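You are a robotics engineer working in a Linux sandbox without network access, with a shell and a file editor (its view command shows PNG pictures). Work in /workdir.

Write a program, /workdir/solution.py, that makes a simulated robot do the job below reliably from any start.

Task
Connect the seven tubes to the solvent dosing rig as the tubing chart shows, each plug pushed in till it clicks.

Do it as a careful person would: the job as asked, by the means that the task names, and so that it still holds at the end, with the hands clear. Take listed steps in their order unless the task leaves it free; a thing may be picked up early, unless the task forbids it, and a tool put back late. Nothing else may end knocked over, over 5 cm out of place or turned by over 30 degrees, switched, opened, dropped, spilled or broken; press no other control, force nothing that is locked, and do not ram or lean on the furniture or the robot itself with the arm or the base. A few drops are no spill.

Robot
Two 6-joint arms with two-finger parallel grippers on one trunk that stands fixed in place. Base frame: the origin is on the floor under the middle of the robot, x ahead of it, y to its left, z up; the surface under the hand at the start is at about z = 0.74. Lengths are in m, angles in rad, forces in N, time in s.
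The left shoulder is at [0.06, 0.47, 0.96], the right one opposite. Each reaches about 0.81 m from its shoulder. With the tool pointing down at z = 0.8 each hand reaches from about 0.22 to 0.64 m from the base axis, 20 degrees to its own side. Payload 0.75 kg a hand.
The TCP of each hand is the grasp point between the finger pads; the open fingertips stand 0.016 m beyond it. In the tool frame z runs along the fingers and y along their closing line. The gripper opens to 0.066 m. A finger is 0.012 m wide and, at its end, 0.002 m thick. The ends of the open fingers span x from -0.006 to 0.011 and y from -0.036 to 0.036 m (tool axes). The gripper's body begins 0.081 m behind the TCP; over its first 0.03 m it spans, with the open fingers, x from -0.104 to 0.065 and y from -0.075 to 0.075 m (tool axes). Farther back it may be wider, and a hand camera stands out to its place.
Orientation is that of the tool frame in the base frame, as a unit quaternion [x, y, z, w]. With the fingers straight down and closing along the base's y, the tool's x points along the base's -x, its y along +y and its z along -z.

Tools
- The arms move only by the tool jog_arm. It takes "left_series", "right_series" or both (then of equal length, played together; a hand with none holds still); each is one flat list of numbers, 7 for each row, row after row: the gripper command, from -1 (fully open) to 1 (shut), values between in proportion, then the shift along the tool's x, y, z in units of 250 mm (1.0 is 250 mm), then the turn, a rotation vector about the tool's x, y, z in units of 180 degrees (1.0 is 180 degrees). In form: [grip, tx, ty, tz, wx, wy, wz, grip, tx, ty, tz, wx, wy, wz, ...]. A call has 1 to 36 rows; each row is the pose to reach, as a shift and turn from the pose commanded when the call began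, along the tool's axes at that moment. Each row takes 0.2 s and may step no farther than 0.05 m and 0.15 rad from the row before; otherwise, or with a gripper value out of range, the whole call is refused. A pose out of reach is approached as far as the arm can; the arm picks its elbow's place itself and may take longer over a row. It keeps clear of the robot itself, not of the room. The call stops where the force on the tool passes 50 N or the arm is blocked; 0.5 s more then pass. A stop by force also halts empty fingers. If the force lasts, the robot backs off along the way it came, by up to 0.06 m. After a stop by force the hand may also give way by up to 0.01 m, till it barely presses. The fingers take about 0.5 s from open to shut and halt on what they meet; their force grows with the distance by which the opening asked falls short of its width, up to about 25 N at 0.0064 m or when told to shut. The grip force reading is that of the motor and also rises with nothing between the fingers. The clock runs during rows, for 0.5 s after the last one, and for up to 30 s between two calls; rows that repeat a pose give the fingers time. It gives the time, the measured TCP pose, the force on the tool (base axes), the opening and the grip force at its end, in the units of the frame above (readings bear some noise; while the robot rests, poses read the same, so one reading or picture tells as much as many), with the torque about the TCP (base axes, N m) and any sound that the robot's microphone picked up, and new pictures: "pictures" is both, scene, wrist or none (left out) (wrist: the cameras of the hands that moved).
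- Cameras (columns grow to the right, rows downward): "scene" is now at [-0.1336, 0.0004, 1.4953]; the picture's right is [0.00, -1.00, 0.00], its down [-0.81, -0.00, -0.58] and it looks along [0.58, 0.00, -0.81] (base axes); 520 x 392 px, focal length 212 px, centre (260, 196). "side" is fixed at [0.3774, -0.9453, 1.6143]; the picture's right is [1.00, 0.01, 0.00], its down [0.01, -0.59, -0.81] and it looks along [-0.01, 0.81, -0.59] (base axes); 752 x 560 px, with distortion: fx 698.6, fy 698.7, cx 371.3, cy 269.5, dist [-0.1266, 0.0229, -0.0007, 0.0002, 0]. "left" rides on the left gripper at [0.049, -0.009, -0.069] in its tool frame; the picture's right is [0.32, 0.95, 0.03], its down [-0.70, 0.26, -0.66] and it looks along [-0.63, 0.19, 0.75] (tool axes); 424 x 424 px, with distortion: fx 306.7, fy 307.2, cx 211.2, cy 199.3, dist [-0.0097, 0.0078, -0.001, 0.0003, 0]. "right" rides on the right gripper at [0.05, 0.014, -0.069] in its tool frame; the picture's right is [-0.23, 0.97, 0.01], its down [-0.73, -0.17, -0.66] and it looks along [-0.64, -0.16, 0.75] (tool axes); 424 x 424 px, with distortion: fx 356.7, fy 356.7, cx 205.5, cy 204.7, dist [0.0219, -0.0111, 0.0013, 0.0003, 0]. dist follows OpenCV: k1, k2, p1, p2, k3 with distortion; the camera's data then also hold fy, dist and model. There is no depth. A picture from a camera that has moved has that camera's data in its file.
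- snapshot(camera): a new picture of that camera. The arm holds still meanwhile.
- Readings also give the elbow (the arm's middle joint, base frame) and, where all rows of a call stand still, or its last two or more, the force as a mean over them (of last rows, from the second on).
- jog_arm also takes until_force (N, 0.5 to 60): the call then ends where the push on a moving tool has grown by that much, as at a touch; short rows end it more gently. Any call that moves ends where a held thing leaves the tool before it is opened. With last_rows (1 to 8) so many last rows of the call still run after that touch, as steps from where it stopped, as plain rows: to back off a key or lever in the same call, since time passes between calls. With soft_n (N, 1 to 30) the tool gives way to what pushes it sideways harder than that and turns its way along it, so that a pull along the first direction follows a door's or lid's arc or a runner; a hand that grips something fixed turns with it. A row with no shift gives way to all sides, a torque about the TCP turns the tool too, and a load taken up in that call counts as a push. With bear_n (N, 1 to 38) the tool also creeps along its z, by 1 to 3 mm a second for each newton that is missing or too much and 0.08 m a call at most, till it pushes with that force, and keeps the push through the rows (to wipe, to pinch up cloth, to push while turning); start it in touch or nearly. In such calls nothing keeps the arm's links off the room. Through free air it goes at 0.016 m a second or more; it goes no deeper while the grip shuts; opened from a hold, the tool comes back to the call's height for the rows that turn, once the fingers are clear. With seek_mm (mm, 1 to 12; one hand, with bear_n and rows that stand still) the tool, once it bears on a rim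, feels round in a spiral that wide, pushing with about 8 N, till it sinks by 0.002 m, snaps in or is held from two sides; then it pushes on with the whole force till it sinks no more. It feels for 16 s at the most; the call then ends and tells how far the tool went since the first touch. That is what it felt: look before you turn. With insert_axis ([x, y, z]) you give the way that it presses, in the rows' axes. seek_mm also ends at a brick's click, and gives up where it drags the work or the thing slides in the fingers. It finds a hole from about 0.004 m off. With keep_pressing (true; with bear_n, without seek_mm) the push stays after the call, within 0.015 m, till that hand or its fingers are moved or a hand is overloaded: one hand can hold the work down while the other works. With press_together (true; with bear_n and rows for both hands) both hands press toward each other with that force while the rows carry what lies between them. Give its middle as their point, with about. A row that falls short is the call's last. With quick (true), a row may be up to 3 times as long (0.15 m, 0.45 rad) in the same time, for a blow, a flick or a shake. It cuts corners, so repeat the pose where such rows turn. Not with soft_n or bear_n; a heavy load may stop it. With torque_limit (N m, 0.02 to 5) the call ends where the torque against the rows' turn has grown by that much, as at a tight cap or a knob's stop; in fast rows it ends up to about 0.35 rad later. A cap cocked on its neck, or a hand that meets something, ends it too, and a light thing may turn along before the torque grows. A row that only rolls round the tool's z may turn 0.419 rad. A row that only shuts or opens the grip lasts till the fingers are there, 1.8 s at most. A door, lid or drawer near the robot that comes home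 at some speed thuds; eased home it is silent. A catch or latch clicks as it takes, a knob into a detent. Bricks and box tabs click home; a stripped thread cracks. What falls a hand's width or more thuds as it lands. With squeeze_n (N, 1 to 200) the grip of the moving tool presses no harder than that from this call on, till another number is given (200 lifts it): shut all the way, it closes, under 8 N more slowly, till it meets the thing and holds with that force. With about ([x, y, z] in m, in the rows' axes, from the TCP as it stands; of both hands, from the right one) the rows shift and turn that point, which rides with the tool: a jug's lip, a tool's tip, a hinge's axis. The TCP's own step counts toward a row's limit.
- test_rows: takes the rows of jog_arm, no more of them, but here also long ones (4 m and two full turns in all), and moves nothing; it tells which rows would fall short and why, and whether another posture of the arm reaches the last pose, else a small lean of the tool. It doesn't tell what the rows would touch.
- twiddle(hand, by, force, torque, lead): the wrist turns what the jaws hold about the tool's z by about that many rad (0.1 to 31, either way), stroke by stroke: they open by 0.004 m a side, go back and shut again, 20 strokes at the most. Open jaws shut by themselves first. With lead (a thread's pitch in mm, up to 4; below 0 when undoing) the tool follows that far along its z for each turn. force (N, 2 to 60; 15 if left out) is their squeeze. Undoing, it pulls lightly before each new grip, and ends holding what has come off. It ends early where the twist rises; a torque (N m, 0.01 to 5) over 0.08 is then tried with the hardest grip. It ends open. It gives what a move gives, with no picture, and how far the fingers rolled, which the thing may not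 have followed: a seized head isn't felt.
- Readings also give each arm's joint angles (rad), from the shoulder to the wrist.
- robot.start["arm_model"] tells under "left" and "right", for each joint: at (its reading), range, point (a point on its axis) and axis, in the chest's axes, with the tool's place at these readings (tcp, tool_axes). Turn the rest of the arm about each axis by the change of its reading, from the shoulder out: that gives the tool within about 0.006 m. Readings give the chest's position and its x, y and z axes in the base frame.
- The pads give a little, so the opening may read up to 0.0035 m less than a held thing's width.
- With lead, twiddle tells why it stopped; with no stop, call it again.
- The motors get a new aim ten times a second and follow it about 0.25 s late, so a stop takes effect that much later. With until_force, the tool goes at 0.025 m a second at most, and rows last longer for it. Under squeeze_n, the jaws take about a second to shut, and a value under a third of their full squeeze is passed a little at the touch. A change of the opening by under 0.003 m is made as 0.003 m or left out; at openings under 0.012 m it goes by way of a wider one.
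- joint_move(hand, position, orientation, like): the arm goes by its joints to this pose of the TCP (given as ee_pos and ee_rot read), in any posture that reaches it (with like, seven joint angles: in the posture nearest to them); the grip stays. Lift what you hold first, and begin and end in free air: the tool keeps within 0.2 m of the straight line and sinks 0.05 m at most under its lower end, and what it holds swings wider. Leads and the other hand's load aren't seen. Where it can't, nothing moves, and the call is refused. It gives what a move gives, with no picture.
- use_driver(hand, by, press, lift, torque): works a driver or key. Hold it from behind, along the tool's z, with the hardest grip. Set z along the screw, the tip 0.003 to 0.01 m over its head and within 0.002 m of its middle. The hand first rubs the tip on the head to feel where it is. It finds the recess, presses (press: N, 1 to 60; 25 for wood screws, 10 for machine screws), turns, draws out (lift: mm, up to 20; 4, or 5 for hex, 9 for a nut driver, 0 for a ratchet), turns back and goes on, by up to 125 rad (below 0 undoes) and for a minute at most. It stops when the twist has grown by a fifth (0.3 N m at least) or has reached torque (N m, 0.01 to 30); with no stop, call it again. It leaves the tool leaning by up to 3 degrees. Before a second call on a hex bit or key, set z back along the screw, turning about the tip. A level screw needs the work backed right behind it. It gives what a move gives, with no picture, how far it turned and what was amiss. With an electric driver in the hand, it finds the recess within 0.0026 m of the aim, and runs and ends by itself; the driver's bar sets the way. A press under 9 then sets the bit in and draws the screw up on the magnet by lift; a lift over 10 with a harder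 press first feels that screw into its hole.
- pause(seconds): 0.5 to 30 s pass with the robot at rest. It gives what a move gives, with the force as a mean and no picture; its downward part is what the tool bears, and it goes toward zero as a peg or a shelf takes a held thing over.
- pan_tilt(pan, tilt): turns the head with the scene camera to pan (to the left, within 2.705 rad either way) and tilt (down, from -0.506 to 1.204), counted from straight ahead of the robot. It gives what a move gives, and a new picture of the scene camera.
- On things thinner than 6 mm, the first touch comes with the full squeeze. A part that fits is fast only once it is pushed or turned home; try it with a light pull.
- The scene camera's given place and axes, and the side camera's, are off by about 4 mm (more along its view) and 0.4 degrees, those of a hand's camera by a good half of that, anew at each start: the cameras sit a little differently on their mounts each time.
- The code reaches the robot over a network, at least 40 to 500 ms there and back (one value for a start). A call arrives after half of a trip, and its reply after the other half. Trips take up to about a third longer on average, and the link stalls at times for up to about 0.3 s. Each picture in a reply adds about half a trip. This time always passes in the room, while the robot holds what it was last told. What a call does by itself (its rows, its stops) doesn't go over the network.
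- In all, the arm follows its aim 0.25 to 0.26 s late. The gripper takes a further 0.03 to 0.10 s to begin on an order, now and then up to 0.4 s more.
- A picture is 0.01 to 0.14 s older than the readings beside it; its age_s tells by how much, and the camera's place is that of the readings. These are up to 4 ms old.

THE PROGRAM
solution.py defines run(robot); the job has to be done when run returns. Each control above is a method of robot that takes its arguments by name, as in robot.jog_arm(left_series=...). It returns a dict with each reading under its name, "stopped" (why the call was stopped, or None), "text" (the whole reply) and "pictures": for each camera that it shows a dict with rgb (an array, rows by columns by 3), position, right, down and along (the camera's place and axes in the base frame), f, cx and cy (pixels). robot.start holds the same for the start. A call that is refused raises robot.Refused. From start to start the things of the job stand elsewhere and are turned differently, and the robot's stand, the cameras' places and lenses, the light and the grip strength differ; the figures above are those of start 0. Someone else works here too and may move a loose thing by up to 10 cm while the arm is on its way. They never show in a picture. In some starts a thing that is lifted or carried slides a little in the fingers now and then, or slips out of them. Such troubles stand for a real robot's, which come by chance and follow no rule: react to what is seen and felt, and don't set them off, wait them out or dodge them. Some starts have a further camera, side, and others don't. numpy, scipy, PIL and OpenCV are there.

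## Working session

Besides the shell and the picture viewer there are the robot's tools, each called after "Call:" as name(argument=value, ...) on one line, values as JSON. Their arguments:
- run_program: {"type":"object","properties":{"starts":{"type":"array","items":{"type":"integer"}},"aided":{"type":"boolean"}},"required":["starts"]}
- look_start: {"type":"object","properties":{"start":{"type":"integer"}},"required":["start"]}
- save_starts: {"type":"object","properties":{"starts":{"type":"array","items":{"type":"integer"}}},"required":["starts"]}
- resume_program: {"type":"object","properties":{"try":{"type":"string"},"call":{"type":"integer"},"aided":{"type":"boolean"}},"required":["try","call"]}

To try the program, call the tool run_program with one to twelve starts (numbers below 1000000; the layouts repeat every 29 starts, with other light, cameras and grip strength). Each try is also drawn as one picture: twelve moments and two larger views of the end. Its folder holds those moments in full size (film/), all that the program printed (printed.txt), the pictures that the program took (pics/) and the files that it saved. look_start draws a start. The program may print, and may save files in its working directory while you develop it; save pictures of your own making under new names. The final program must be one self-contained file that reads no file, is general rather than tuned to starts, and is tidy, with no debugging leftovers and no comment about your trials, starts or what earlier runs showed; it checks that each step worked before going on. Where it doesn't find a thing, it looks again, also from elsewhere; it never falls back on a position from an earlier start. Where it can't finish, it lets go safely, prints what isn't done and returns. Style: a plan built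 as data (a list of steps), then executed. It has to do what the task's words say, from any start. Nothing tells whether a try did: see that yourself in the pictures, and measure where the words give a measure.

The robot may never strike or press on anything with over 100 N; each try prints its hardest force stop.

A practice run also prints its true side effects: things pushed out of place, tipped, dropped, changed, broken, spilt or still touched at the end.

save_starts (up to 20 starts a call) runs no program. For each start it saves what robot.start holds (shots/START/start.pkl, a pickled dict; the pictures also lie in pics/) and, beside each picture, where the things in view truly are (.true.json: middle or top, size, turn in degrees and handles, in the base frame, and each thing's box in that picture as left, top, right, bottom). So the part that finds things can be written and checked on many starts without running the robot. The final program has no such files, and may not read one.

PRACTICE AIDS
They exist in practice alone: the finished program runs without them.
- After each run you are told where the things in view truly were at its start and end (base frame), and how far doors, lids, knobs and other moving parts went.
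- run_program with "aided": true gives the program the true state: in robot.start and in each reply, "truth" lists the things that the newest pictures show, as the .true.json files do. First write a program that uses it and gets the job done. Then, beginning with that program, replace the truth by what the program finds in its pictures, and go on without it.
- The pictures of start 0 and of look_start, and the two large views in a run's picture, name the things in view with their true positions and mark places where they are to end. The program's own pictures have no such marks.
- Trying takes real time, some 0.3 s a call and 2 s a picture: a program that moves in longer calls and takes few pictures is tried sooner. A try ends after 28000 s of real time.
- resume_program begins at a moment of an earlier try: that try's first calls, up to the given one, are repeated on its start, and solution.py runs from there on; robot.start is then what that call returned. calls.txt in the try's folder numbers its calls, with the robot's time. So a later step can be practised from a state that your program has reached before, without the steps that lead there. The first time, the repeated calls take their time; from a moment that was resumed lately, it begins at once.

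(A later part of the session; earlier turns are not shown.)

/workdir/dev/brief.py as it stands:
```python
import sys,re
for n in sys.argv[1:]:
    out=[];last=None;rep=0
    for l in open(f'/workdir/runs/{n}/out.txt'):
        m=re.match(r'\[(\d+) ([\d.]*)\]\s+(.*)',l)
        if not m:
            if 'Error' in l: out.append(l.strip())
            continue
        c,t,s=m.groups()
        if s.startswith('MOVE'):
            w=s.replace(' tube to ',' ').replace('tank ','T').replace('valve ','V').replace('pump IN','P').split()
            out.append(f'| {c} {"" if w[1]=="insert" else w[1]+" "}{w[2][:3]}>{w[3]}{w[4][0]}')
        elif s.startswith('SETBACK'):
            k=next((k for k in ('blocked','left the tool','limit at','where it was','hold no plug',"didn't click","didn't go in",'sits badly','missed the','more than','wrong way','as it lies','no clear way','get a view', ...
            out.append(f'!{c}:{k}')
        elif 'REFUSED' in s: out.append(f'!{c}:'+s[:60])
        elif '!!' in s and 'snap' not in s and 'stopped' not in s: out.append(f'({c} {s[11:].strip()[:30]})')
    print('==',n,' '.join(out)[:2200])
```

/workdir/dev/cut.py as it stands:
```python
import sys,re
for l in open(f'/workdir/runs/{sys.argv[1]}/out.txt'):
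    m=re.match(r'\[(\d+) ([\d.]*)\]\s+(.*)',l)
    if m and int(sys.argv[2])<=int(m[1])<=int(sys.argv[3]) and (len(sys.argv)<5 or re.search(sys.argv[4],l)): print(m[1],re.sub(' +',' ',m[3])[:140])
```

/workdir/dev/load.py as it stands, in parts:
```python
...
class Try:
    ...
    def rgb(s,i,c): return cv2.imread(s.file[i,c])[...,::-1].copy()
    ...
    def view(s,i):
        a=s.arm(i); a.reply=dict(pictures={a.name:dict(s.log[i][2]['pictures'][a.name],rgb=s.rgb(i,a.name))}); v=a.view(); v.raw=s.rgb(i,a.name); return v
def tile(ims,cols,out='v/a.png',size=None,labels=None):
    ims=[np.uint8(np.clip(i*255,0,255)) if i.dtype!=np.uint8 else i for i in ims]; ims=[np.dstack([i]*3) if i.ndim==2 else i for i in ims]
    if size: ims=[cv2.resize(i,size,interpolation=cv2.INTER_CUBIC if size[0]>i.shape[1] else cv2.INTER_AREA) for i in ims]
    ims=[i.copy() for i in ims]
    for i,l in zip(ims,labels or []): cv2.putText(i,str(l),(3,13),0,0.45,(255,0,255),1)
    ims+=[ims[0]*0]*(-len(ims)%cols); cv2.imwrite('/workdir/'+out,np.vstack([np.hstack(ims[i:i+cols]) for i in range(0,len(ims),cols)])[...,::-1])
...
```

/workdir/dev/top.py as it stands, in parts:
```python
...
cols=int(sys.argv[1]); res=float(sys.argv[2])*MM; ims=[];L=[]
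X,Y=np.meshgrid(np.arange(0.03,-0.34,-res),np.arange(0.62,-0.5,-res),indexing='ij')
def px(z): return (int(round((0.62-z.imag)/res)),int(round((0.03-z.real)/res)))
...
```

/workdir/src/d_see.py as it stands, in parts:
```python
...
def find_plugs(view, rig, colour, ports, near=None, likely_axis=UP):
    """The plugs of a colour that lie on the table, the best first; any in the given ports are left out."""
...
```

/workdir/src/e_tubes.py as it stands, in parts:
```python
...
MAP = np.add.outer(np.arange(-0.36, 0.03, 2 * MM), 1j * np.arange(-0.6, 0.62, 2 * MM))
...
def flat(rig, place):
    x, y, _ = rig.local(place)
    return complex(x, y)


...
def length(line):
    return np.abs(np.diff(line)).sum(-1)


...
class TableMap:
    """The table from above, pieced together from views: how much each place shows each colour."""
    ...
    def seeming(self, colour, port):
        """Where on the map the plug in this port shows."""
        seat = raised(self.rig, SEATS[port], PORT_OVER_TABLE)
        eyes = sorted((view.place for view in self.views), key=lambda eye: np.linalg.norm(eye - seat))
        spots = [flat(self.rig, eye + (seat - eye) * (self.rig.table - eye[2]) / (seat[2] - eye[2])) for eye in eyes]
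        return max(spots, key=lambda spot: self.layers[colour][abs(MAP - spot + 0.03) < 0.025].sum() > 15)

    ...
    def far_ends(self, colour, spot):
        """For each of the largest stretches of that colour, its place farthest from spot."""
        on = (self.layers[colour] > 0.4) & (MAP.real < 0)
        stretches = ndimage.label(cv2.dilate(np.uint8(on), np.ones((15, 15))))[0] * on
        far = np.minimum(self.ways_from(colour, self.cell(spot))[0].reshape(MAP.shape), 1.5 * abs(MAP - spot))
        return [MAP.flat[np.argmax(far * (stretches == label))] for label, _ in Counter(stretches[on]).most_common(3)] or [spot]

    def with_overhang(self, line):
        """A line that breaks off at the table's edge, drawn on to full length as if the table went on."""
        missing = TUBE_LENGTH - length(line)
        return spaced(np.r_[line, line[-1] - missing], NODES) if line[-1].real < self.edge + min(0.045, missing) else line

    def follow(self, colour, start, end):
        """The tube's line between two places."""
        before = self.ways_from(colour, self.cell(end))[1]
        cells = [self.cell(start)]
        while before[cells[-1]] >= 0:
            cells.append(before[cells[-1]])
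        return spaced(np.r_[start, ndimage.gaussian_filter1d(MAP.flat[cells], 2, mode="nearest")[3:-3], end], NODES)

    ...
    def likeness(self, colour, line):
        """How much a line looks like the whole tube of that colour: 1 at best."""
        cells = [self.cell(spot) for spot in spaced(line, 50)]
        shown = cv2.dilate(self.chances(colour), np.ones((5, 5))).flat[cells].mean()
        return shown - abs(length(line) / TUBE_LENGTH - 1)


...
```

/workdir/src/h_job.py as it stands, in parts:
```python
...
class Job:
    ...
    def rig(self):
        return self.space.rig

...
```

Call:
run_program(starts=[6,7,2,0,5,8,10,11,13,14,16,17], aided=true)

```text
start 6: the program did not end by itself; ended at 420 s after 139 calls; force stops 0; side effects: dosing yellow tube a is still touched; picture: runs/014_start6/film.png
truly, at the start (base frame, m): red tube middle [0.4, 0.258, 0.734]; red tube plug middle [0.343, 0.461, 0.737], turned 55.0 degrees; red tube plug middle [0.388, 0.031, 0.737], turned 2.0 degrees; orange tube middle [0.275, 0.063, 0.734]; orange tube plug middle [0.299, 0.291, 0.737], turned -12.0 degrees; orange tube plug middle [0.291, -0.166, 0.737], turned 10.0 degrees; yellow tube middle [0.464, 0.305, 0.736]; yellow tube plug middle [0.407, 0.518, 0.737], turned -1.0 degrees; yellow tube plug middle [0.434, 0.11, 0.738], turned -59.0 degrees; green tube middle [0.345, 0.082, 0.735]; green tube plug middle [0.351, 0.309, 0.737], turned -18.0 degrees; green tube plug middle [0.336, -0.144, 0.737], turned -18.0 degrees; blue tube middle [0.491, 0.233, 0.735]; blue tube plug middle [0.519, 0.461, 0.737], turned -12.0 degrees; blue tube plug middle [0.5, 0.004, 0.737], turned 1.0 degrees; purple tube middle [0.336, 0.193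, 0.734]
truly, at the end (base frame, m): red tube middle [0.399, 0.257, 0.734]; red tube plug middle [0.342, 0.468, 0.737], turned 45.0 degrees; red tube plug middle [0.387, 0.029, 0.737], turned -3.0 degrees; orange tube middle [0.388, 0.151, 0.746]; orange tube plug middle [0.206, 0.145, 0.724], turned -40.0 degrees; orange tube plug middle [0.533, 0.233, 0.774], turned 93.0 degrees; yellow tube middle [0.43, 0.291, 0.765]; yellow tube plug middle [0.496, 0.351, 0.81], turned 93.0 degrees; yellow tube plug middle [0.531, 0.292, 0.774], turned 92.0 degrees; green tube middle [0.345, 0.082, 0.735]; green tube plug middle [0.351, 0.309, 0.737], turned -19.0 degrees; green tube plug middle [0.336, -0.145, 0.737], turned -16.0 degrees; blue tube middle [0.445, 0.231, 0.736]; blue tube plug middle [0.422, 0.46, 0.737], turned 10.0 degrees; blue tube plug middle [0.484, 0.005, 0.738], turned 12.0 degrees; purple tube middle [0.336, 0.193, 0.734]
Setback with the orange tube: the tube can't be taken as it lies

start 7: the program ran to its end; ended at 1945 s after 501 calls; force stops 0; side effects: none; picture: runs/014_start7/film.png
truly, at the start (base frame, m): red tube middle [0.483, 0.293, 0.74]; red tube plug middle [0.438, 0.519, 0.743], turned 11.0 degrees; red tube plug middle [0.543, 0.071, 0.744], turned 18.0 degrees; orange tube middle [0.241, 0.156, 0.736]; orange tube plug middle [0.279, 0.359, 0.744], turned -62.0 degrees; orange tube plug middle [0.316, -0.053, 0.743], turned 33.0 degrees; yellow tube middle [0.462, 0.18, 0.741]; yellow tube plug middle [0.522, 0.397, 0.743], turned -11.0 degrees; yellow tube plug middle [0.493, -0.025, 0.743], turned 41.0 degrees; green tube middle [0.377, 0.169, 0.74]; green tube plug middle [0.356, 0.395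, 0.743], turned 5.0 degrees; green tube plug middle [0.36, -0.059, 0.743], turned -6.0 degrees; blue tube middle [0.535, 0.026, 0.741]; blue tube plug middle [0.523, 0.251, 0.743], turned -7.0 degrees; blue tube plug middle [0.501, -0.193, 0.743], turned -30.0 degrees; purple tube middle [0.36, 0.167, 0.74]
truly, at the end (base frame, m): red tube middle [0.477, 0.292, 0.741]; red tube plug middle [0.438, 0.519, 0.743], turned 9.0 degrees; red tube plug middle [0.538, 0.07, 0.744], turned 21.0 degrees; orange tube middle [0.432, 0.299, 0.761]; orange tube plug middle [0.532, 0.407, 0.78], turned 93.0 degrees; orange tube plug middle [0.541, 0.235, 0.78], turned 97.0 degrees; yellow tube middle [0.392, 0.187, 0.744]; yellow tube plug middle [0.477, 0.38, 0.744], turned -56.0 degrees; yellow tube plug middle [0.426, -0.03, 0.745], turned 10.0 degrees; green tube middle [0.382, 0.166, 0.74]; green tube plug middle [0.359, 0.392, 0.743], turned 5.0 degrees; green tube plug middle [0.372, -0.064, 0.744], turned 1.0 degrees; blue tube middle [0.49, -0.023, 0.741]; blue tube plug middle [0.532, 0.201, 0.743], turned -13.0 degrees; blue tube plug middle [0.462, -0.25, 0.743], turned 1.0 degrees; purple tube middle [0.402, 0.054, 0.744]
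Setback with the orange tube: the fingers missed the tube
Setback with the orange tube: the fingers missed the tube
Setback with the orange tube: the tube can't be taken as it lies
Setback with the orange tube: the fingers missed the tube
Setback with the orange tube: the fingers missed the tube
Setback with the orange tube: the fingers missed the tube
Setback with the orange tube: the fingers missed the tube
Setback with the orange tube: the fingers missed the tube
Setback with the orange tube: the tube isn't where it was seen
Setback with the orange tube: the fingers missed the tube
Setback with the orange tube: the tube isn't where it was seen
Setback with the orange tube: the fingers missed the tube
Setback with the orange tube: the tube isn't where it was seen
Setback with the orange tube: the fingers missed the tube
Setback with the orange tube: the tube isn't where it was seen
Setback with the orange tube: the fingers missed the tube
Setback with the orange tube: the tube isn't where it was seen
Setback with the orange tube: the fingers missed the tube
Setback with the orange tube: the fingers missed the tube
Setback with the orange tube: the fingers missed the tube
Setback with the orange tube: the fingers missed the tube
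Setback with the orange tube: the fingers missed the tube
Setback with the orange tube: the tube isn't where it was seen
Setback with the orange tube: the fingers missed the tube
Setback with the orange tube: the fingers missed the tube
Setback with the orange tube: the fingers missed the tube
Setback with the orange tube: the fingers missed the tube
Setback with the orange tube: the fingers missed the tube
Stopped: it took too many moves
Not done: red tube to tank 1; yellow tube to tank 3; yellow tube to valve 1; red tube to valve 2; blue tube to valve 4; green tube to valve 5; purple tube to valve 6; black tube to valve OUT; black tube to pump IN; green tube to tank 4; blue tube to tank 5; purple tube to tank 6

start 2: the program ran to its end; ended at 1643 s after 612 calls; force stops 1, the hardest at 50 N; side effects: none; picture: runs/014_start2/film.png
truly, at the start (base frame, m): red tube middle [0.347, 0.164, 0.749]; red tube plug middle [0.348, 0.395, 0.751], turned 10.0 degrees; red tube plug middle [0.369, -0.064, 0.751], turned 18.0 degrees; orange tube middle [0.26, 0.029, 0.748]; orange tube plug middle [0.248, 0.246, 0.751], turned 29.0 degrees; orange tube plug middle [0.274, -0.188, 0.751], turned 29.0 degrees; yellow tube middle [0.442, 0.175, 0.748]; yellow tube plug middle [0.454, 0.397, 0.751], turned 3.0 degrees; yellow tube plug middle [0.468, -0.045, 0.751], turned 16.0 degrees; green tube middle [0.327, 0.064, 0.748]; green tube plug middle [0.333, 0.296, 0.751], turned -1.0 degrees; green tube plug middle [0.322, -0.168, 0.751], turned -1.0 degrees; blue tube middle [0.498, 0.139, 0.748]; blue tube plug middle [0.515, 0.363, 0.751], turned -21.0 degrees; blue tube plug middle [0.5, -0.086, 0.751], turned -19.0 degrees; purple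 tube middle [0.368, 0.263, 0.748]
truly, at the end (base frame, m): red tube middle [0.416, 0.333, 0.774]; red tube plug middle [0.519, 0.237, 0.79], turned -91.0 degrees; orange tube middle [0.405, 0.293, 0.77]; orange tube plug middle [0.519, 0.388, 0.791], turned -92.0 degrees; orange tube plug middle [0.518, 0.205, 0.79], turned 91.0 degrees; yellow tube middle [0.404, 0.312, 0.769]; yellow tube plug middle [0.519, 0.328, 0.79], turned 88.0 degrees; yellow tube plug middle [0.519, 0.268, 0.79], turned -88.0 degrees; green tube middle [0.405, 0.039, 0.768]; green tube plug middle [0.518, 0.142, 0.79], turned -86.0 degrees; green tube plug middle [0.515, -0.067, 0.79], turned 92.0 degrees; blue tube middle [0.425, 0.025, 0.766]; blue tube plug middle [0.518, 0.173, 0.79], turned -85.0 degrees; blue tube plug middle [0.514, -0.128, 0.79], turned 91.0 degrees; purple tube middle [0.426, -0.02, 0.771]; purple tube plug middle [0.517, 0.11, 0.79], turned -89.0 degrees
Setback with the purple tube: the fingers hold more than the plug
Setback with the purple tube: the left arm was stopped: stopped in row 24 (left hand): the force on the tool passed its limit at 50 N (the readings are from after the stop); the commanded pose is now the measured one
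Setback with the red tube: the fingers missed the tube
Setback with the purple tube: the plug sits badly in the fingers
All seven tubes are connected as the chart shows.

start 0: the program ran to its end; ended at 999 s after 431 calls; force stops 0; side effects: none; picture: runs/014_start0/film.png
truly, at the start (base frame, m): red tube middle [0.35, 0.201, 0.744]; red tube plug middle [0.343, 0.425, 0.746], turned -30.0 degrees; red tube plug middle [0.371, -0.027, 0.746], turned -8.0 degrees; orange tube middle [0.237, 0.025, 0.742]; orange tube plug middle [0.24, 0.25, 0.746], turned 17.0 degrees; orange tube plug middle [0.226, -0.195, 0.746], turned 34.0 degrees; yellow tube middle [0.441, 0.159, 0.742]; yellow tube plug middle [0.489, 0.385, 0.746], turned -4.0 degrees; yellow tube plug middle [0.376, -0.061, 0.746], turned -26.0 degrees; green tube middle [0.338, 0.034, 0.747]; green tube plug middle [0.301, 0.257, 0.746], turned 13.0 degrees; green tube plug middle [0.356, -0.195, 0.746], turned -176.0 degrees; blue tube middle [0.447, 0.064, 0.743]; blue tube plug middle [0.486, 0.288, 0.746], turned -4.0 degrees; blue tube plug middle [0.441, -0.164, 0.746], turned -5.0 degrees; purple tube middle [0.274, 0.22, 0.742]
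truly, at the end (base frame, m): red tube middle [0.395, 0.313, 0.766]; red tube plug middle [0.504, 0.223, 0.784], turned 90.0 degrees; orange tube middle [0.39, 0.293, 0.764]; orange tube plug middle [0.506, 0.373, 0.784], turned -90.0 degrees; orange tube plug middle [0.503, 0.192, 0.784], turned 89.0 degrees; yellow tube middle [0.391, 0.272, 0.76]; yellow tube plug middle [0.505, 0.312, 0.784], turned -90.0 degrees; yellow tube plug middle [0.504, 0.254, 0.784], turned 91.0 degrees; green tube middle [0.392, 0.025, 0.764]; green tube plug middle [0.502, 0.13, 0.784], turned -93.0 degrees; green tube plug middle [0.499, -0.076, 0.784], turned -89.0 degrees; blue tube middle [0.408, 0.013, 0.759]; blue tube plug middle [0.503, 0.161, 0.784], turned -91.0 degrees; blue tube plug middle [0.499, -0.136, 0.784], turned 90.0 degrees; purple tube middle [0.404, -0.05, 0.764]; purple tube plug middle [0.502, 0.099, 0.784], turned -89.0 degrees
All seven tubes are connected as the chart shows.

start 5: the program ran to its end; ended at 940 s after 363 calls; force stops 0; side effects: none; picture: runs/014_start5/film.png
truly, at the start (base frame, m): red tube middle [0.437, 0.208, 0.742]; red tube plug middle [0.405, 0.436, 0.745], turned 9.0 degrees; red tube plug middle [0.467, -0.02, 0.745], turned 4.0 degrees; orange tube middle [0.225, 0.021, 0.741]; orange tube plug middle [0.229, 0.245, 0.745], turned -12.0 degrees; orange tube plug middle [0.225, -0.206, 0.745], turned -8.0 degrees; yellow tube middle [0.43, 0.107, 0.744]; yellow tube plug middle [0.467, 0.333, 0.745], turned -20.0 degrees; yellow tube plug middle [0.397, -0.121, 0.745], turned -6.0 degrees; green tube middle [0.3, -0.04, 0.741]; green tube plug middle [0.33, 0.188, 0.745], turned -2.0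 degrees; green tube plug middle [0.272, -0.269, 0.745], turned -3.0 degrees; blue tube middle [0.446, -0.01, 0.741]; blue tube plug middle [0.495, 0.216, 0.745], turned -12.0 degrees; blue tube plug middle [0.397, -0.235, 0.745], turned -12.0 degrees; purple tube middle [0.278, 0.1, 0.742]
truly, at the end (base frame, m): red tube middle [0.42, 0.275, 0.762]; red tube plug middle [0.54, 0.368, 0.781], turned -97.0 degrees; red tube plug middle [0.517, 0.167, 0.781], turned -97.0 degrees; orange tube middle [0.225, 0.021, 0.741]; orange tube plug middle [0.229, 0.245, 0.745], turned -12.0 degrees; orange tube plug middle [0.225, -0.206, 0.745], turned -7.0 degrees; yellow tube middle [0.415, 0.254, 0.758]; yellow tube plug middle [0.527, 0.253, 0.781], turned -94.0 degrees; yellow tube plug middle [0.521, 0.197, 0.781], turned 88.0 degrees; green tube middle [0.384, -0.006, 0.761]; green tube plug middle [0.507, 0.078, 0.781], turned -93.0 degrees; green tube plug middle [0.483, -0.119, 0.782], turned 84.0 degrees; blue tube middle [0.404, -0.019, 0.757]; blue tube plug middle [0.51, 0.108, 0.781], turned -87.0 degrees; blue tube plug middle [0.477, -0.176, 0.781], turned -106.0 degrees; purple tube middle [0.389, -0.08, 0.766]
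Stopped: no way to go on was found
Not done: orange tube to tank 2; orange tube to valve 3

start 8: the program ran to its end; ended at 924 s after 372 calls; force stops 0; side effects: none; picture: runs/014_start8/film.png
truly, at the start (base frame, m): red tube middle [0.382, 0.179, 0.746]; red tube plug middle [0.395, 0.41, 0.749], turned -3.0 degrees; red tube plug middle [0.347, -0.047, 0.749], turned -25.0 degrees; orange tube middle [0.296, -0.021, 0.746]; orange tube plug middle [0.296, 0.209, 0.749], turned -6.0 degrees; orange tube plug middle [0.331, -0.249, 0.749], turned 12.0 degrees; yellow tube middle [0.467, 0.195, 0.746]; yellow tube plug middle [0.45, -0.035, 0.749], turned -14.0 degrees; green tube middle [0.378, 0.05, 0.746]; green tube plug middle [0.36, 0.28, 0.749], turned 6.0 degrees; green tube plug middle [0.394, -0.173, 0.749], turned -20.0 degrees; blue tube middle [0.438, 0.112, 0.746]; blue tube plug middle [0.424, 0.337, 0.749], turned -9.0 degrees; blue tube plug middle [0.477, -0.113, 0.749], turned 2.0 degrees; purple tube middle [0.33, 0.109, 0.746]; purple tube plug middle [0.331, 0.341, 0.749], turned 0.0 degrees
truly, at the end (base frame, m): red tube middle [0.453, 0.309, 0.767]; red tube plug middle [0.571, 0.404, 0.786], turned -91.0 degrees; orange tube middle [0.448, 0.268, 0.767]; orange tube plug middle [0.567, 0.345, 0.787], turned -93.0 degrees; orange tube plug middle [0.555, 0.167, 0.787], turned 87.0 degrees; yellow tube middle [0.445, 0.271, 0.764]; yellow tube plug middle [0.559, 0.228, 0.786], turned 86.0 degrees; green tube middle [0.436, 0.005, 0.763]; green tube plug middle [0.551, 0.106, 0.786], turned -92.0 degrees; green tube plug middle [0.539, -0.097, 0.786], turned 89.0 degrees; blue tube middle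 [0.449, -0.001, 0.763]; blue tube plug middle [0.553, 0.137, 0.786], turned -93.0 degrees; blue tube plug middle [0.535, -0.156, 0.786], turned -101.0 degrees; purple tube middle [0.444, -0.063, 0.77]; purple tube plug middle [0.55, 0.076, 0.786], turned -91.0 degrees; purple tube plug middle [0.532, -0.215, 0.787], turned 87.0 degrees
All seven tubes are connected as the chart shows.

start 10: the program ran to its end; ended at 1007 s after 429 calls; force stops 0; side effects: none; picture: runs/014_start10/film.png
truly, at the start (base frame, m): red tube middle [0.378, 0.242, 0.75]; red tube plug middle [0.456, 0.455, 0.754], turned -10.0 degrees; red tube plug middle [0.381, 0.033, 0.754], turned 33.0 degrees; orange tube middle [0.301, 0.095, 0.75]; orange tube plug middle [0.273, 0.315, 0.754], turned 9.0 degrees; orange tube plug middle [0.275, -0.123, 0.754], turned -11.0 degrees; yellow tube middle [0.505, 0.187, 0.75]; yellow tube plug middle [0.513, 0.414, 0.754], turned 11.0 degrees; yellow tube plug middle [0.454, -0.036, 0.754], turned -10.0 degrees; green tube middle [0.332, 0.106, 0.753]; green tube plug middle [0.37, 0.332, 0.754], turned -20.0 degrees; green tube plug middle [0.331, -0.122, 0.754], turned -5.0 degrees; blue tube middle [0.505, 0.059, 0.751]; blue tube plug middle [0.475, 0.283, 0.754], turned -2.0 degrees; blue tube plug middle [0.473, -0.152, 0.754], turned -36.0 degrees; purple tube middle [0.32, 0.223, 0.752]
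truly, at the end (base frame, m): red tube middle [0.445, 0.35, 0.766]; red tube plug middle [0.554, 0.456, 0.791], turned -86.0 degrees; red tube plug middle [0.554, 0.249, 0.791], turned 93.0 degrees; orange tube middle [0.444, 0.321, 0.767]; orange tube plug middle [0.556, 0.396, 0.791], turned -90.0 degrees; orange tube plug middle [0.554, 0.218, 0.79], turned 98.0 degrees; yellow tube middle [0.477, 0.335, 0.766]; yellow tube plug middle [0.555, 0.337, 0.792], turned -91.0 degrees; yellow tube plug middle [0.555, 0.279, 0.791], turned 93.0 degrees; green tube middle [0.444, 0.045, 0.77]; green tube plug middle [0.554, 0.157, 0.791], turned -86.0 degrees; green tube plug middle [0.552, -0.045, 0.791], turned 92.0 degrees; blue tube middle [0.458, 0.042, 0.767]; blue tube plug middle [0.553, 0.188, 0.791], turned -85.0 degrees; blue tube plug middle [0.551, -0.105, 0.791], turned 93.0 degrees; purple tube middle [0.456, -0.018, 0.77]
All seven tubes are connected as the chart shows.

start 11: the program ran to its end; ended at 1170 s after 436 calls; force stops 0; side effects: none; picture: runs/014_start11/film.png
truly, at the start (base frame, m): red tube middle [0.379, 0.195, 0.746]; red tube plug middle [0.363, 0.426, 0.749], turned 4.0 degrees; red tube plug middle [0.396, -0.037, 0.749], turned 4.0 degrees; orange tube middle [0.242, 0.006, 0.744]; orange tube plug middle [0.284, 0.224, 0.749], turned -25.0 degrees; orange tube plug middle [0.306, -0.204, 0.749], turned 43.0 degrees; yellow tube middle [0.453, 0.244, 0.749]; yellow tube plug middle [0.461, 0.464, 0.75], turned 23.0 degrees; yellow tube plug middle [0.506, 0.033, 0.753], turned 29.0 degrees; green tube middle [0.35, 0.036, 0.746]; green tube plug middle [0.362, 0.268, 0.749], turned -3.0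 degrees; green tube plug middle [0.339, -0.195, 0.749], turned -3.0 degrees; blue tube middle [0.504, 0.039, 0.746]; blue tube plug middle [0.509, 0.269, 0.749], turned -13.0 degrees; blue tube plug middle [0.499, -0.191, 0.749], turned -14.0 degrees; purple tube middle [0.322, 0.164, 0.746]
truly, at the end (base frame, m): red tube middle [0.425, 0.35, 0.766]; red tube plug middle [0.535, 0.458, 0.788], turned -84.0 degrees; red tube plug middle [0.537, 0.247, 0.788], turned 93.0 degrees; orange tube middle [0.422, 0.313, 0.766]; orange tube plug middle [0.536, 0.397, 0.788], turned -87.0 degrees; orange tube plug middle [0.538, 0.216, 0.788], turned 91.0 degrees; yellow tube middle [0.427, 0.329, 0.764]; yellow tube plug middle [0.536, 0.337, 0.787], turned -86.0 degrees; yellow tube plug middle [0.537, 0.278, 0.788], turned 91.0 degrees; green tube middle [0.428, 0.051, 0.765]; green tube plug middle [0.538, 0.153, 0.788], turned -88.0 degrees; green tube plug middle [0.539, -0.053, 0.788], turned 94.0 degrees; blue tube middle [0.448, 0.031, 0.762]; blue tube plug middle [0.538, 0.185, 0.788], turned -82.0 degrees; blue tube plug middle [0.541, -0.114, 0.787], turned 98.0 degrees; purple tube middle [0.444, -0.027, 0.771]
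All seven tubes are connected as the chart shows.

start 13: the program ran to its end; ended at 1118 s after 458 calls; force stops 0; side effects: none; picture: runs/014_start13/film.png
truly, at the start (base frame, m): red tube middle [0.374, 0.263, 0.748]; red tube plug middle [0.341, 0.49, 0.751], turned -3.0 degrees; red tube plug middle [0.415, 0.039, 0.751], turned -4.0 degrees; orange tube middle [0.324, 0.087, 0.748]; orange tube plug middle [0.297, 0.313, 0.751], turned 19.0 degrees; orange tube plug middle [0.306, -0.141, 0.751], turned -18.0 degrees; yellow tube middle [0.471, 0.269, 0.748]; yellow tube plug middle [0.392, 0.485, 0.751], turned 15.0 degrees; yellow tube plug middle [0.526, 0.046, 0.751], turned 10.0 degrees; green tube middle [0.37, 0.062, 0.748]; green tube plug middle [0.368, 0.292, 0.751], turned -2.0 degrees; green tube plug middle [0.379, -0.169, 0.751], turned 3.0 degrees; blue tube middle [0.493, 0.089, 0.748]; blue tube plug middle [0.481, 0.319, 0.751], turned -3.0 degrees; blue tube plug middle [0.491, -0.14, 0.751], turned -9.0 degrees; purple tube middle [0.352, 0.178, 0.748]
truly, at the end (base frame, m): red tube middle [0.419, 0.356, 0.764]; red tube plug middle [0.524, 0.464, 0.787], turned -87.0 degrees; orange tube middle [0.417, 0.314, 0.767]; orange tube plug middle [0.527, 0.406, 0.788], turned -87.0 degrees; orange tube plug middle [0.535, 0.234, 0.787], turned 95.0 degrees; yellow tube middle [0.414, 0.315, 0.764]; yellow tube plug middle [0.53, 0.349, 0.787], turned 91.0 degrees; green tube middle [0.431, 0.077, 0.765]; green tube plug middle [0.538, 0.175, 0.787], turned -84.0 degrees; green tube plug middle [0.547, -0.021, 0.787], turned 95.0 degrees; blue tube middle [0.447, 0.056, 0.763]; blue tube plug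 middle [0.537, 0.205, 0.787], turned -86.0 degrees; blue tube plug middle [0.55, -0.078, 0.788], turned 93.0 degrees; purple tube middle [0.448, 0.002, 0.768]; purple tube plug middle [0.539, 0.146, 0.787], turned -85.0 degrees; purple tube plug middle [0.552, -0.135, 0.788], turned 92.0 degrees
All seven tubes are connected as the chart shows.

start 14: the program ran to its end; ended at 1196 s after 449 calls; force stops 0; side effects: none; picture: runs/014_start14/film.png
truly, at the start (base frame, m): red tube middle [0.394, 0.219, 0.743]; red tube plug middle [0.429, 0.439, 0.746], turned -26.0 degrees; red tube plug middle [0.431, -0.007, 0.746], turned 8.0 degrees; orange tube middle [0.302, 0.1, 0.743]; orange tube plug middle [0.286, 0.332, 0.746], turned 4.0 degrees; orange tube plug middle [0.318, -0.131, 0.746], turned 4.0 degrees; yellow tube middle [0.492, 0.323, 0.743]; yellow tube plug middle [0.443, 0.55, 0.746], turned 12.0 degrees; yellow tube plug middle [0.541, 0.096, 0.746], turned 12.0 degrees; green tube middle [0.355, 0.107, 0.743]; green tube plug middle [0.343, 0.339, 0.746], turned 2.0 degrees; green tube plug middle [0.368, -0.125, 0.746], turned 3.0 degrees; blue tube middle [0.482, 0.119, 0.744]; blue tube plug middle [0.527, 0.344, 0.747], turned -24.0 degrees; blue tube plug middle [0.455, -0.111, 0.746], turned -12.0 degrees; purple tube middle [0.331, 0.282, 0.743]
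truly, at the end (base frame, m): red tube middle [0.432, 0.374, 0.76]; red tube plug middle [0.538, 0.484, 0.785], turned -87.0 degrees; red tube plug middle [0.544, 0.271, 0.785], turned 93.0 degrees; orange tube middle [0.427, 0.331, 0.765]; orange tube plug middle [0.539, 0.423, 0.785], turned -87.0 degrees; orange tube plug middle [0.544, 0.24, 0.786], turned 89.0 degrees; yellow tube middle [0.425, 0.337, 0.762]; yellow tube plug middle [0.541, 0.362, 0.785], turned -89.0 degrees; yellow tube plug middle [0.543, 0.302, 0.785], turned 94.0 degrees; green tube middle [0.438, 0.069, 0.761]; green tube plug middle [0.546, 0.176, 0.785], turned -83.0 degrees; green tube plug middle [0.551, -0.034, 0.785], turned 95.0 degrees; blue tube middle [0.457, 0.055, 0.76]; blue tube plug middle [0.545, 0.208, 0.785], turned -88.0 degrees; blue tube plug middle [0.552, -0.095, 0.785], turned 98.0 degrees; purple tube middle [0.458, -0.008, 0.763]
All seven tubes are connected as the chart shows.

start 16: the program ran to its end; ended at 1459 s after 628 calls; force stops 0; side effects: none; picture: runs/014_start16/film.png
truly, at the start (base frame, m): red tube middle [0.394, 0.276, 0.749]; red tube plug middle [0.412, 0.507, 0.752], turned -3.0 degrees; red tube plug middle [0.368, 0.047, 0.752], turned -6.0 degrees; orange tube middle [0.243, 0.11, 0.747]; orange tube plug middle [0.308, 0.296, 0.752], turned -69.0 degrees; orange tube plug middle [0.334, -0.077, 0.752], turned 37.0 degrees; yellow tube middle [0.448, 0.19, 0.748]; yellow tube plug middle [0.456, 0.421, 0.752], turned -1.0 degrees; yellow tube plug middle [0.446, -0.041, 0.752], turned 6.0 degrees; green tube middle [0.353, 0.036, 0.748]; green tube plug middle [0.361, 0.268, 0.752], turned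 -2.0 degrees; green tube plug middle [0.345, -0.195, 0.752], turned -2.0 degrees; blue tube middle [0.477, 0.095, 0.749]; blue tube plug middle [0.528, 0.309, 0.752], turned -3.0 degrees; blue tube plug middle [0.515, -0.112, 0.752], turned 12.0 degrees; purple tube middle [0.386, 0.193, 0.751]
truly, at the end (base frame, m): red tube middle [0.423, 0.366, 0.769]; red tube plug middle [0.533, 0.474, 0.79], turned -88.0 degrees; red tube plug middle [0.535, 0.266, 0.789], turned 93.0 degrees; orange tube middle [0.423, 0.308, 0.768]; orange tube plug middle [0.533, 0.414, 0.79], turned -89.0 degrees; orange tube plug middle [0.537, 0.235, 0.79], turned 91.0 degrees; yellow tube middle [0.426, 0.346, 0.766]; yellow tube plug middle [0.535, 0.355, 0.79], turned -88.0 degrees; yellow tube plug middle [0.536, 0.297, 0.789], turned 93.0 degrees; green tube middle [0.427, 0.079, 0.768]; green tube plug middle [0.538, 0.174, 0.789], turned -85.0 degrees; green tube plug middle [0.541, -0.028, 0.789], turned 95.0 degrees; blue tube middle [0.451, 0.053, 0.764]; blue tube plug middle [0.538, 0.205, 0.79], turned -88.0 degrees; blue tube plug middle [0.543, -0.088, 0.79], turned 88.0 degrees; purple tube middle [0.443, 0.0, 0.771]
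Setback with the red tube: the fingers hold more than the plug
Setback with the purple tube: the fingers hold more than the plug
Setback with the purple tube: the fingers hold more than the plug
All seven tubes are connected as the chart shows.

start 17: the program ran to its end; ended at 1066 s after 443 calls; force stops 0; side effects: none; picture: runs/014_start17/film.png
truly, at the start (base frame, m): red tube middle [0.438, 0.257, 0.741]; red tube plug middle [0.469, 0.486, 0.745], turned -9.0 degrees; red tube plug middle [0.401, 0.029, 0.745], turned -5.0 degrees; orange tube middle [0.326, 0.023, 0.741]; orange tube plug middle [0.254, 0.232, 0.745], turned 21.0 degrees; orange tube plug middle [0.304, -0.195, 0.745], turned -33.0 degrees; yellow tube middle [0.42, 0.156, 0.742]; yellow tube plug middle [0.444, 0.386, 0.745], turned 169.0 degrees; yellow tube plug middle [0.404, -0.075, 0.745], turned -6.0 degrees; green tube middle [0.379, 0.09, 0.742]; green tube plug middle [0.353, 0.32, 0.745], turned 6.0 degrees; green tube plug middle [0.399, -0.141, 0.745], turned 6.0 degrees; blue tube middle [0.476, 0.162, 0.741]; blue tube plug middle [0.493, 0.38, 0.745], turned -24.0 degrees; blue tube plug middle [0.49, -0.058, 0.745], turned -23.0 degrees; purple tube middle [0.368, 0.207, 0.741]
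truly, at the end (base frame, m): red tube middle [0.437, 0.356, 0.76]; red tube plug middle [0.543, 0.467, 0.783], turned -88.0 degrees; red tube plug middle [0.552, 0.256, 0.783], turned 96.0 degrees; orange tube middle [0.438, 0.298, 0.761]; orange tube plug middle [0.546, 0.406, 0.783], turned -86.0 degrees; orange tube plug middle [0.553, 0.225, 0.783], turned 93.0 degrees; yellow tube middle [0.438, 0.283, 0.761]; yellow tube plug middle [0.548, 0.346, 0.783], turned -83.0 degrees; yellow tube plug middle [0.551, 0.287, 0.783], turned 94.0 degrees; green tube middle [0.449, 0.052, 0.761]; green tube plug middle [0.556, 0.162, 0.783], turned -84.0 degrees; green tube plug middle [0.565, -0.044, 0.783], turned 96.0 degrees; blue tube middle [0.469, 0.04, 0.759]; blue tube plug middle [0.555, 0.193, 0.783], turned -86.0 degrees; blue tube plug middle [0.567, -0.105, 0.783], turned 93.0 degrees; purple tube middle [0.467, -0.021, 0.765]
All seven tubes are connected as the chart shows.
```

```bash
cd /workdir; python3 dev/cut.py 014_start5 341 370 | cut -c1-110 | head -5; python3 dev/brief.py 014_start7 | sed 's/drag ora>T2l/D/g; s/missed the/m/g'; LINES=1 python3 dev/top.py 4 2.8 014_start5 24 343-345 014_start6 49-131 014_start7 45-142 320-400 450-500
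```

```text
344 survey 0 2 red46 ora46 yel44 gre46 blu46 pur46 bla44 -0.316
346 survey 1 2 red46 yel44 gre46 blu46 pur46 bla44 -0.316
348 survey 2 2 red46 ora46 yel44 gre46 blu46 pur46 bla44 -0.316
350 depth orange tube to tank 2 None
351 depth orange tube to valve 3 None
== 014_start7 | 24 ora>V3l | 45 drag yel>V1l | 58 drag blu>T5r | 74 D !79:m | 85 D !90:m | 96 D | 110 D | 124 D !125:as it lies | 127 D | 142 D !147:m | 153 D !158:m | 164 D !169:m | 175 D !180:m | 186 D !191:m | 197 ora>T2l !198:where it was | 202 D !207:m | 213 ora>T2l !214:where it was | 218 D !223:m | 229 ora>T2l !230:where it was | 234 D !239:m | 245 ora>T2l !246:where it was | 250 D !255:m | 261 ora>T2l !262:where it was | 266 drag ora>V3l !271:m | 277 D !282:m | 288 D !293:m | 299 D !304:m | 308 D !314:m | 318 ora>T2l !320:where it was | 324 D | 338 D | 352 D | 367 D !372:m | 378 D | 392 D !397:m | 403 D | 417 D !423:m | 429 D !434:m | 440 D !445:m | 451 D | 465 D | 479 ora>T2lTraceback (most recent call last):
  File "/workdir/dev/top.py", line 24, in <module>
    T=Try(a); S=T.calls('survey'); mv={int(l[1:].split()[0]):' '.join(l.replace('tube to','').split()[3:9]+l.split()[-1:]) for l in T.out if 'MOVE' in l}
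  File "<string>", line 7, in __init__
FileNotFoundError: [Errno 2] No such file or directory: '/workdir/runs/014_start6/log.pkl'
```

View /workdir/v/a.png

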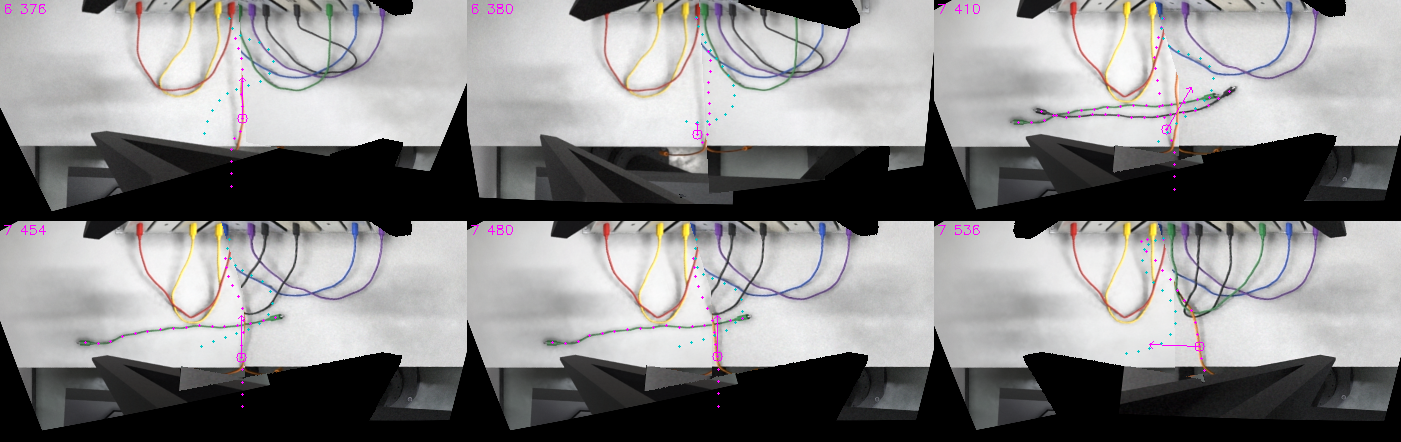

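```bash
cd /workdir; sed -i 's/np.arange(0.03,-0.34,-res)/np.arange(0.03,-0.37,-res)/' dev/top.py; LINES=1 python3 dev/top.py 4 2.8 014_start5 344 014_start7 45 74-110 127 142 197 324-352 378 403 451-479 || exit; cat > /tmp/c.py <<'E'
exec(open('/workdir/dev/load.py').read())
T=Try('014_start5'); print(T.rig.state)
ims=[T.rgb(0,'scene'),T.rgb(3,'scene')]; tile(ims,2,out='v/b.png')
E
python3 /tmp/c.py; ls runs/014_start5/pics | grep side; ls shots | wc -l
```

```text
[ 0.515  0.078  0.78  -0.09   1.001]
000_side.json
000_side.png
29
```

View /workdir/v/a.png

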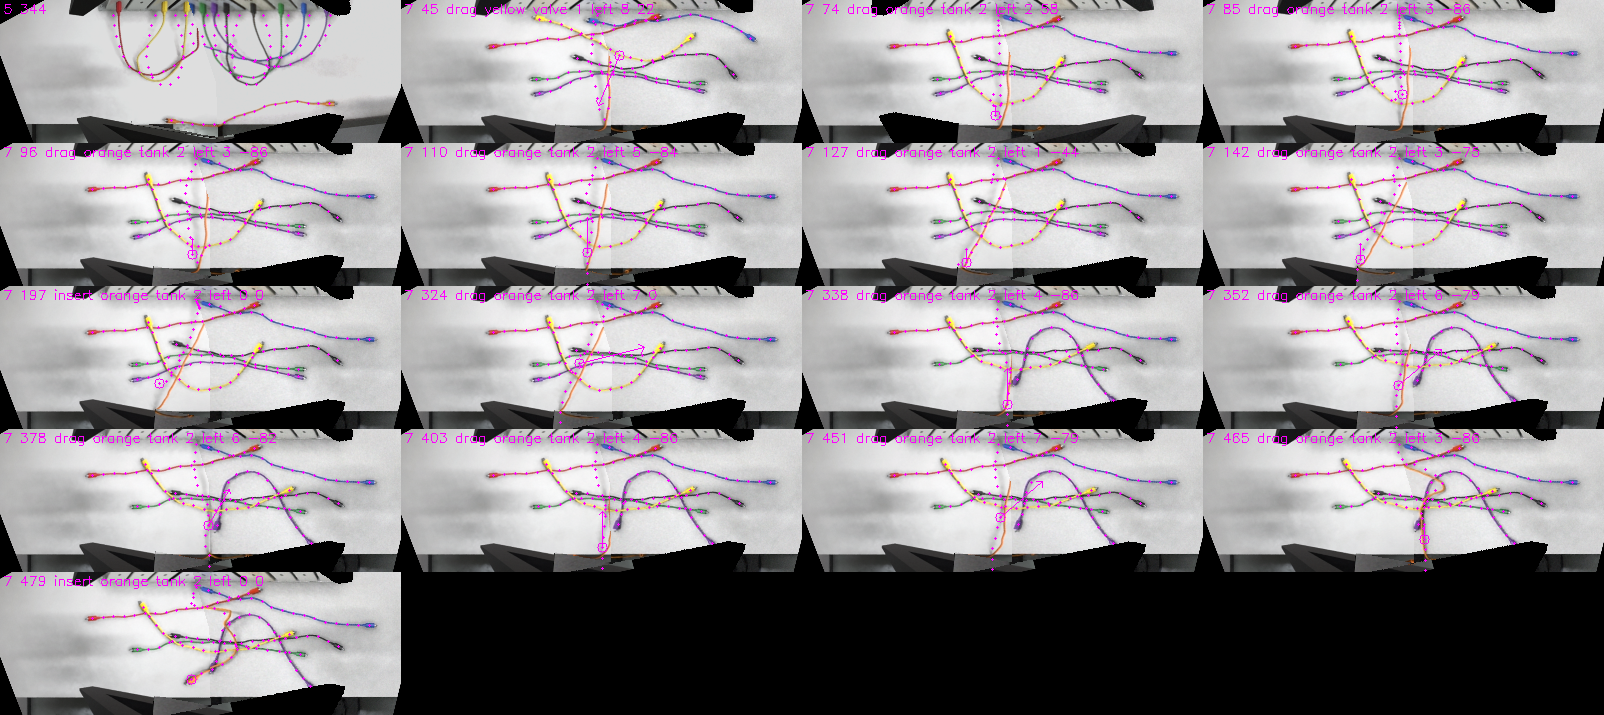

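View /workdir/start0/pics/000_side.png

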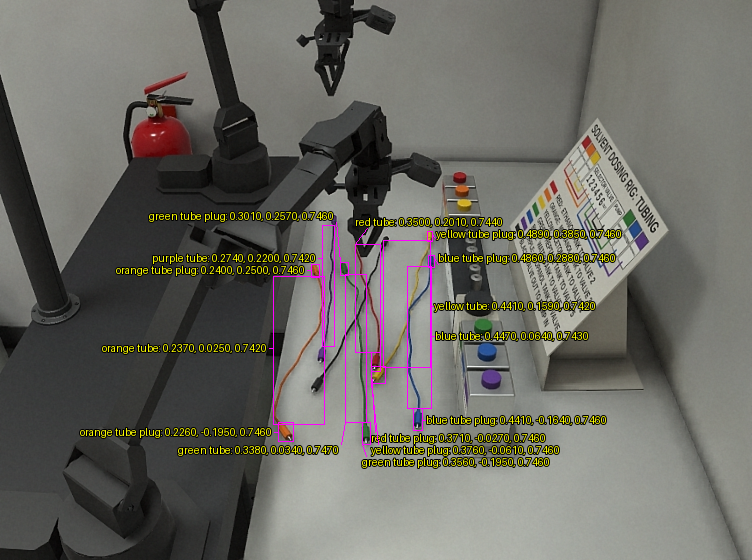

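```bash
cd /workdir; cat > /tmp/c.py <<'E'
exec(open('/workdir/dev/load.py').read())
ims=[]
T=Try('014_start7')
for i in (45,74,85,197):
    n=[n for n in T.notes if n[0]==i and n[1]=='survey'][0][2]
    V=[T.view(k) for k in sorted({k for k,c in T.file if k<=i and c!='scene'})[-n['views']:]]
    M=TableMap(T.rig,V,[]); ims+= [V[-1].raw,cv2.copyMakeBorder(M.layers['orange'][::-1,::-1][:,180:392].astype(np.float32),0,212-MAP.shape[0],0,0,0)]
    print([[(np.round(flat(T.rig,p.place),2),round(p.match,2)) for p in find_plugs(v,T.rig,'orange',[1,5])] for v in V]); s=M.seeming('orange',5)
    for e in M.far_ends('orange',s): L=M.follow('orange',s,e); print('  ',np.round(s,2),np.round(e,3),round(length(L),2),round(M.likeness('orange',L),2),round(M.likeness('orange',M.with_overhang(L)),2))
tile(ims,4,size=(340,340))
E
python3 /tmp/c.py | sed 's/np.complex128//g; s/np.float64//g'
```

```text
[[((-0.14+0.04j), (0.52)), ((-0.33+0.06j), (0.5))], [((-0.34+0.01j), (0.66)), ((-0.33+0.03j), (0.59))]]
   (0.01+0.12j) (-0.268+0.042j) 0.35 0.79 0.79
   (0.01+0.12j) (-0.03-0.062j) 0.25 0.02 0.02
[[((-0.33-0.04j), (0.7)), ((-0.33+0.01j), (0.58)), ((-0.32+0.05j), (0.52))], [((-0.33+0.07j), (0.57))], []]
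   (0.06+0.07j) (-0.234+0.086j) 0.42 0.95 0.95
   (0.06+0.07j) (-0.082+0.21j) 0.26 0.28 0.28
   (0.06+0.07j) (-0.028-0.104j) 0.3 0.23 0.23
[[((-0.33+0.08j), (0.53))], [((-0.34+0.01j), (0.67)), ((-0.33+0.04j), (0.55))], [((0.01+0.07j), (0.51))]]
   (0.05+0.07j) (-0.224+0.082j) 0.35 0.78 0.78
   (0.05+0.07j) (-0.088+0.204j) 0.25 0.19 0.19
   (0.05+0.07j) (-0.03-0.1j) 0.29 0.2 0.2
[[], [((-0.24+0.18j), (0.62)), ((-0.33+0.09j), (0.6))], [((-0.01+0.06j), (0.58))]]
   (0.07+0.05j) (-0.284+0.16j) 0.38 0.85 0.93
   (0.07+0.05j) (-0.086+0.206j) 0.27 0.28 0.28
   (0.07+0.05j) (-0.208+0.232j) 0.4 0.7 0.7
```

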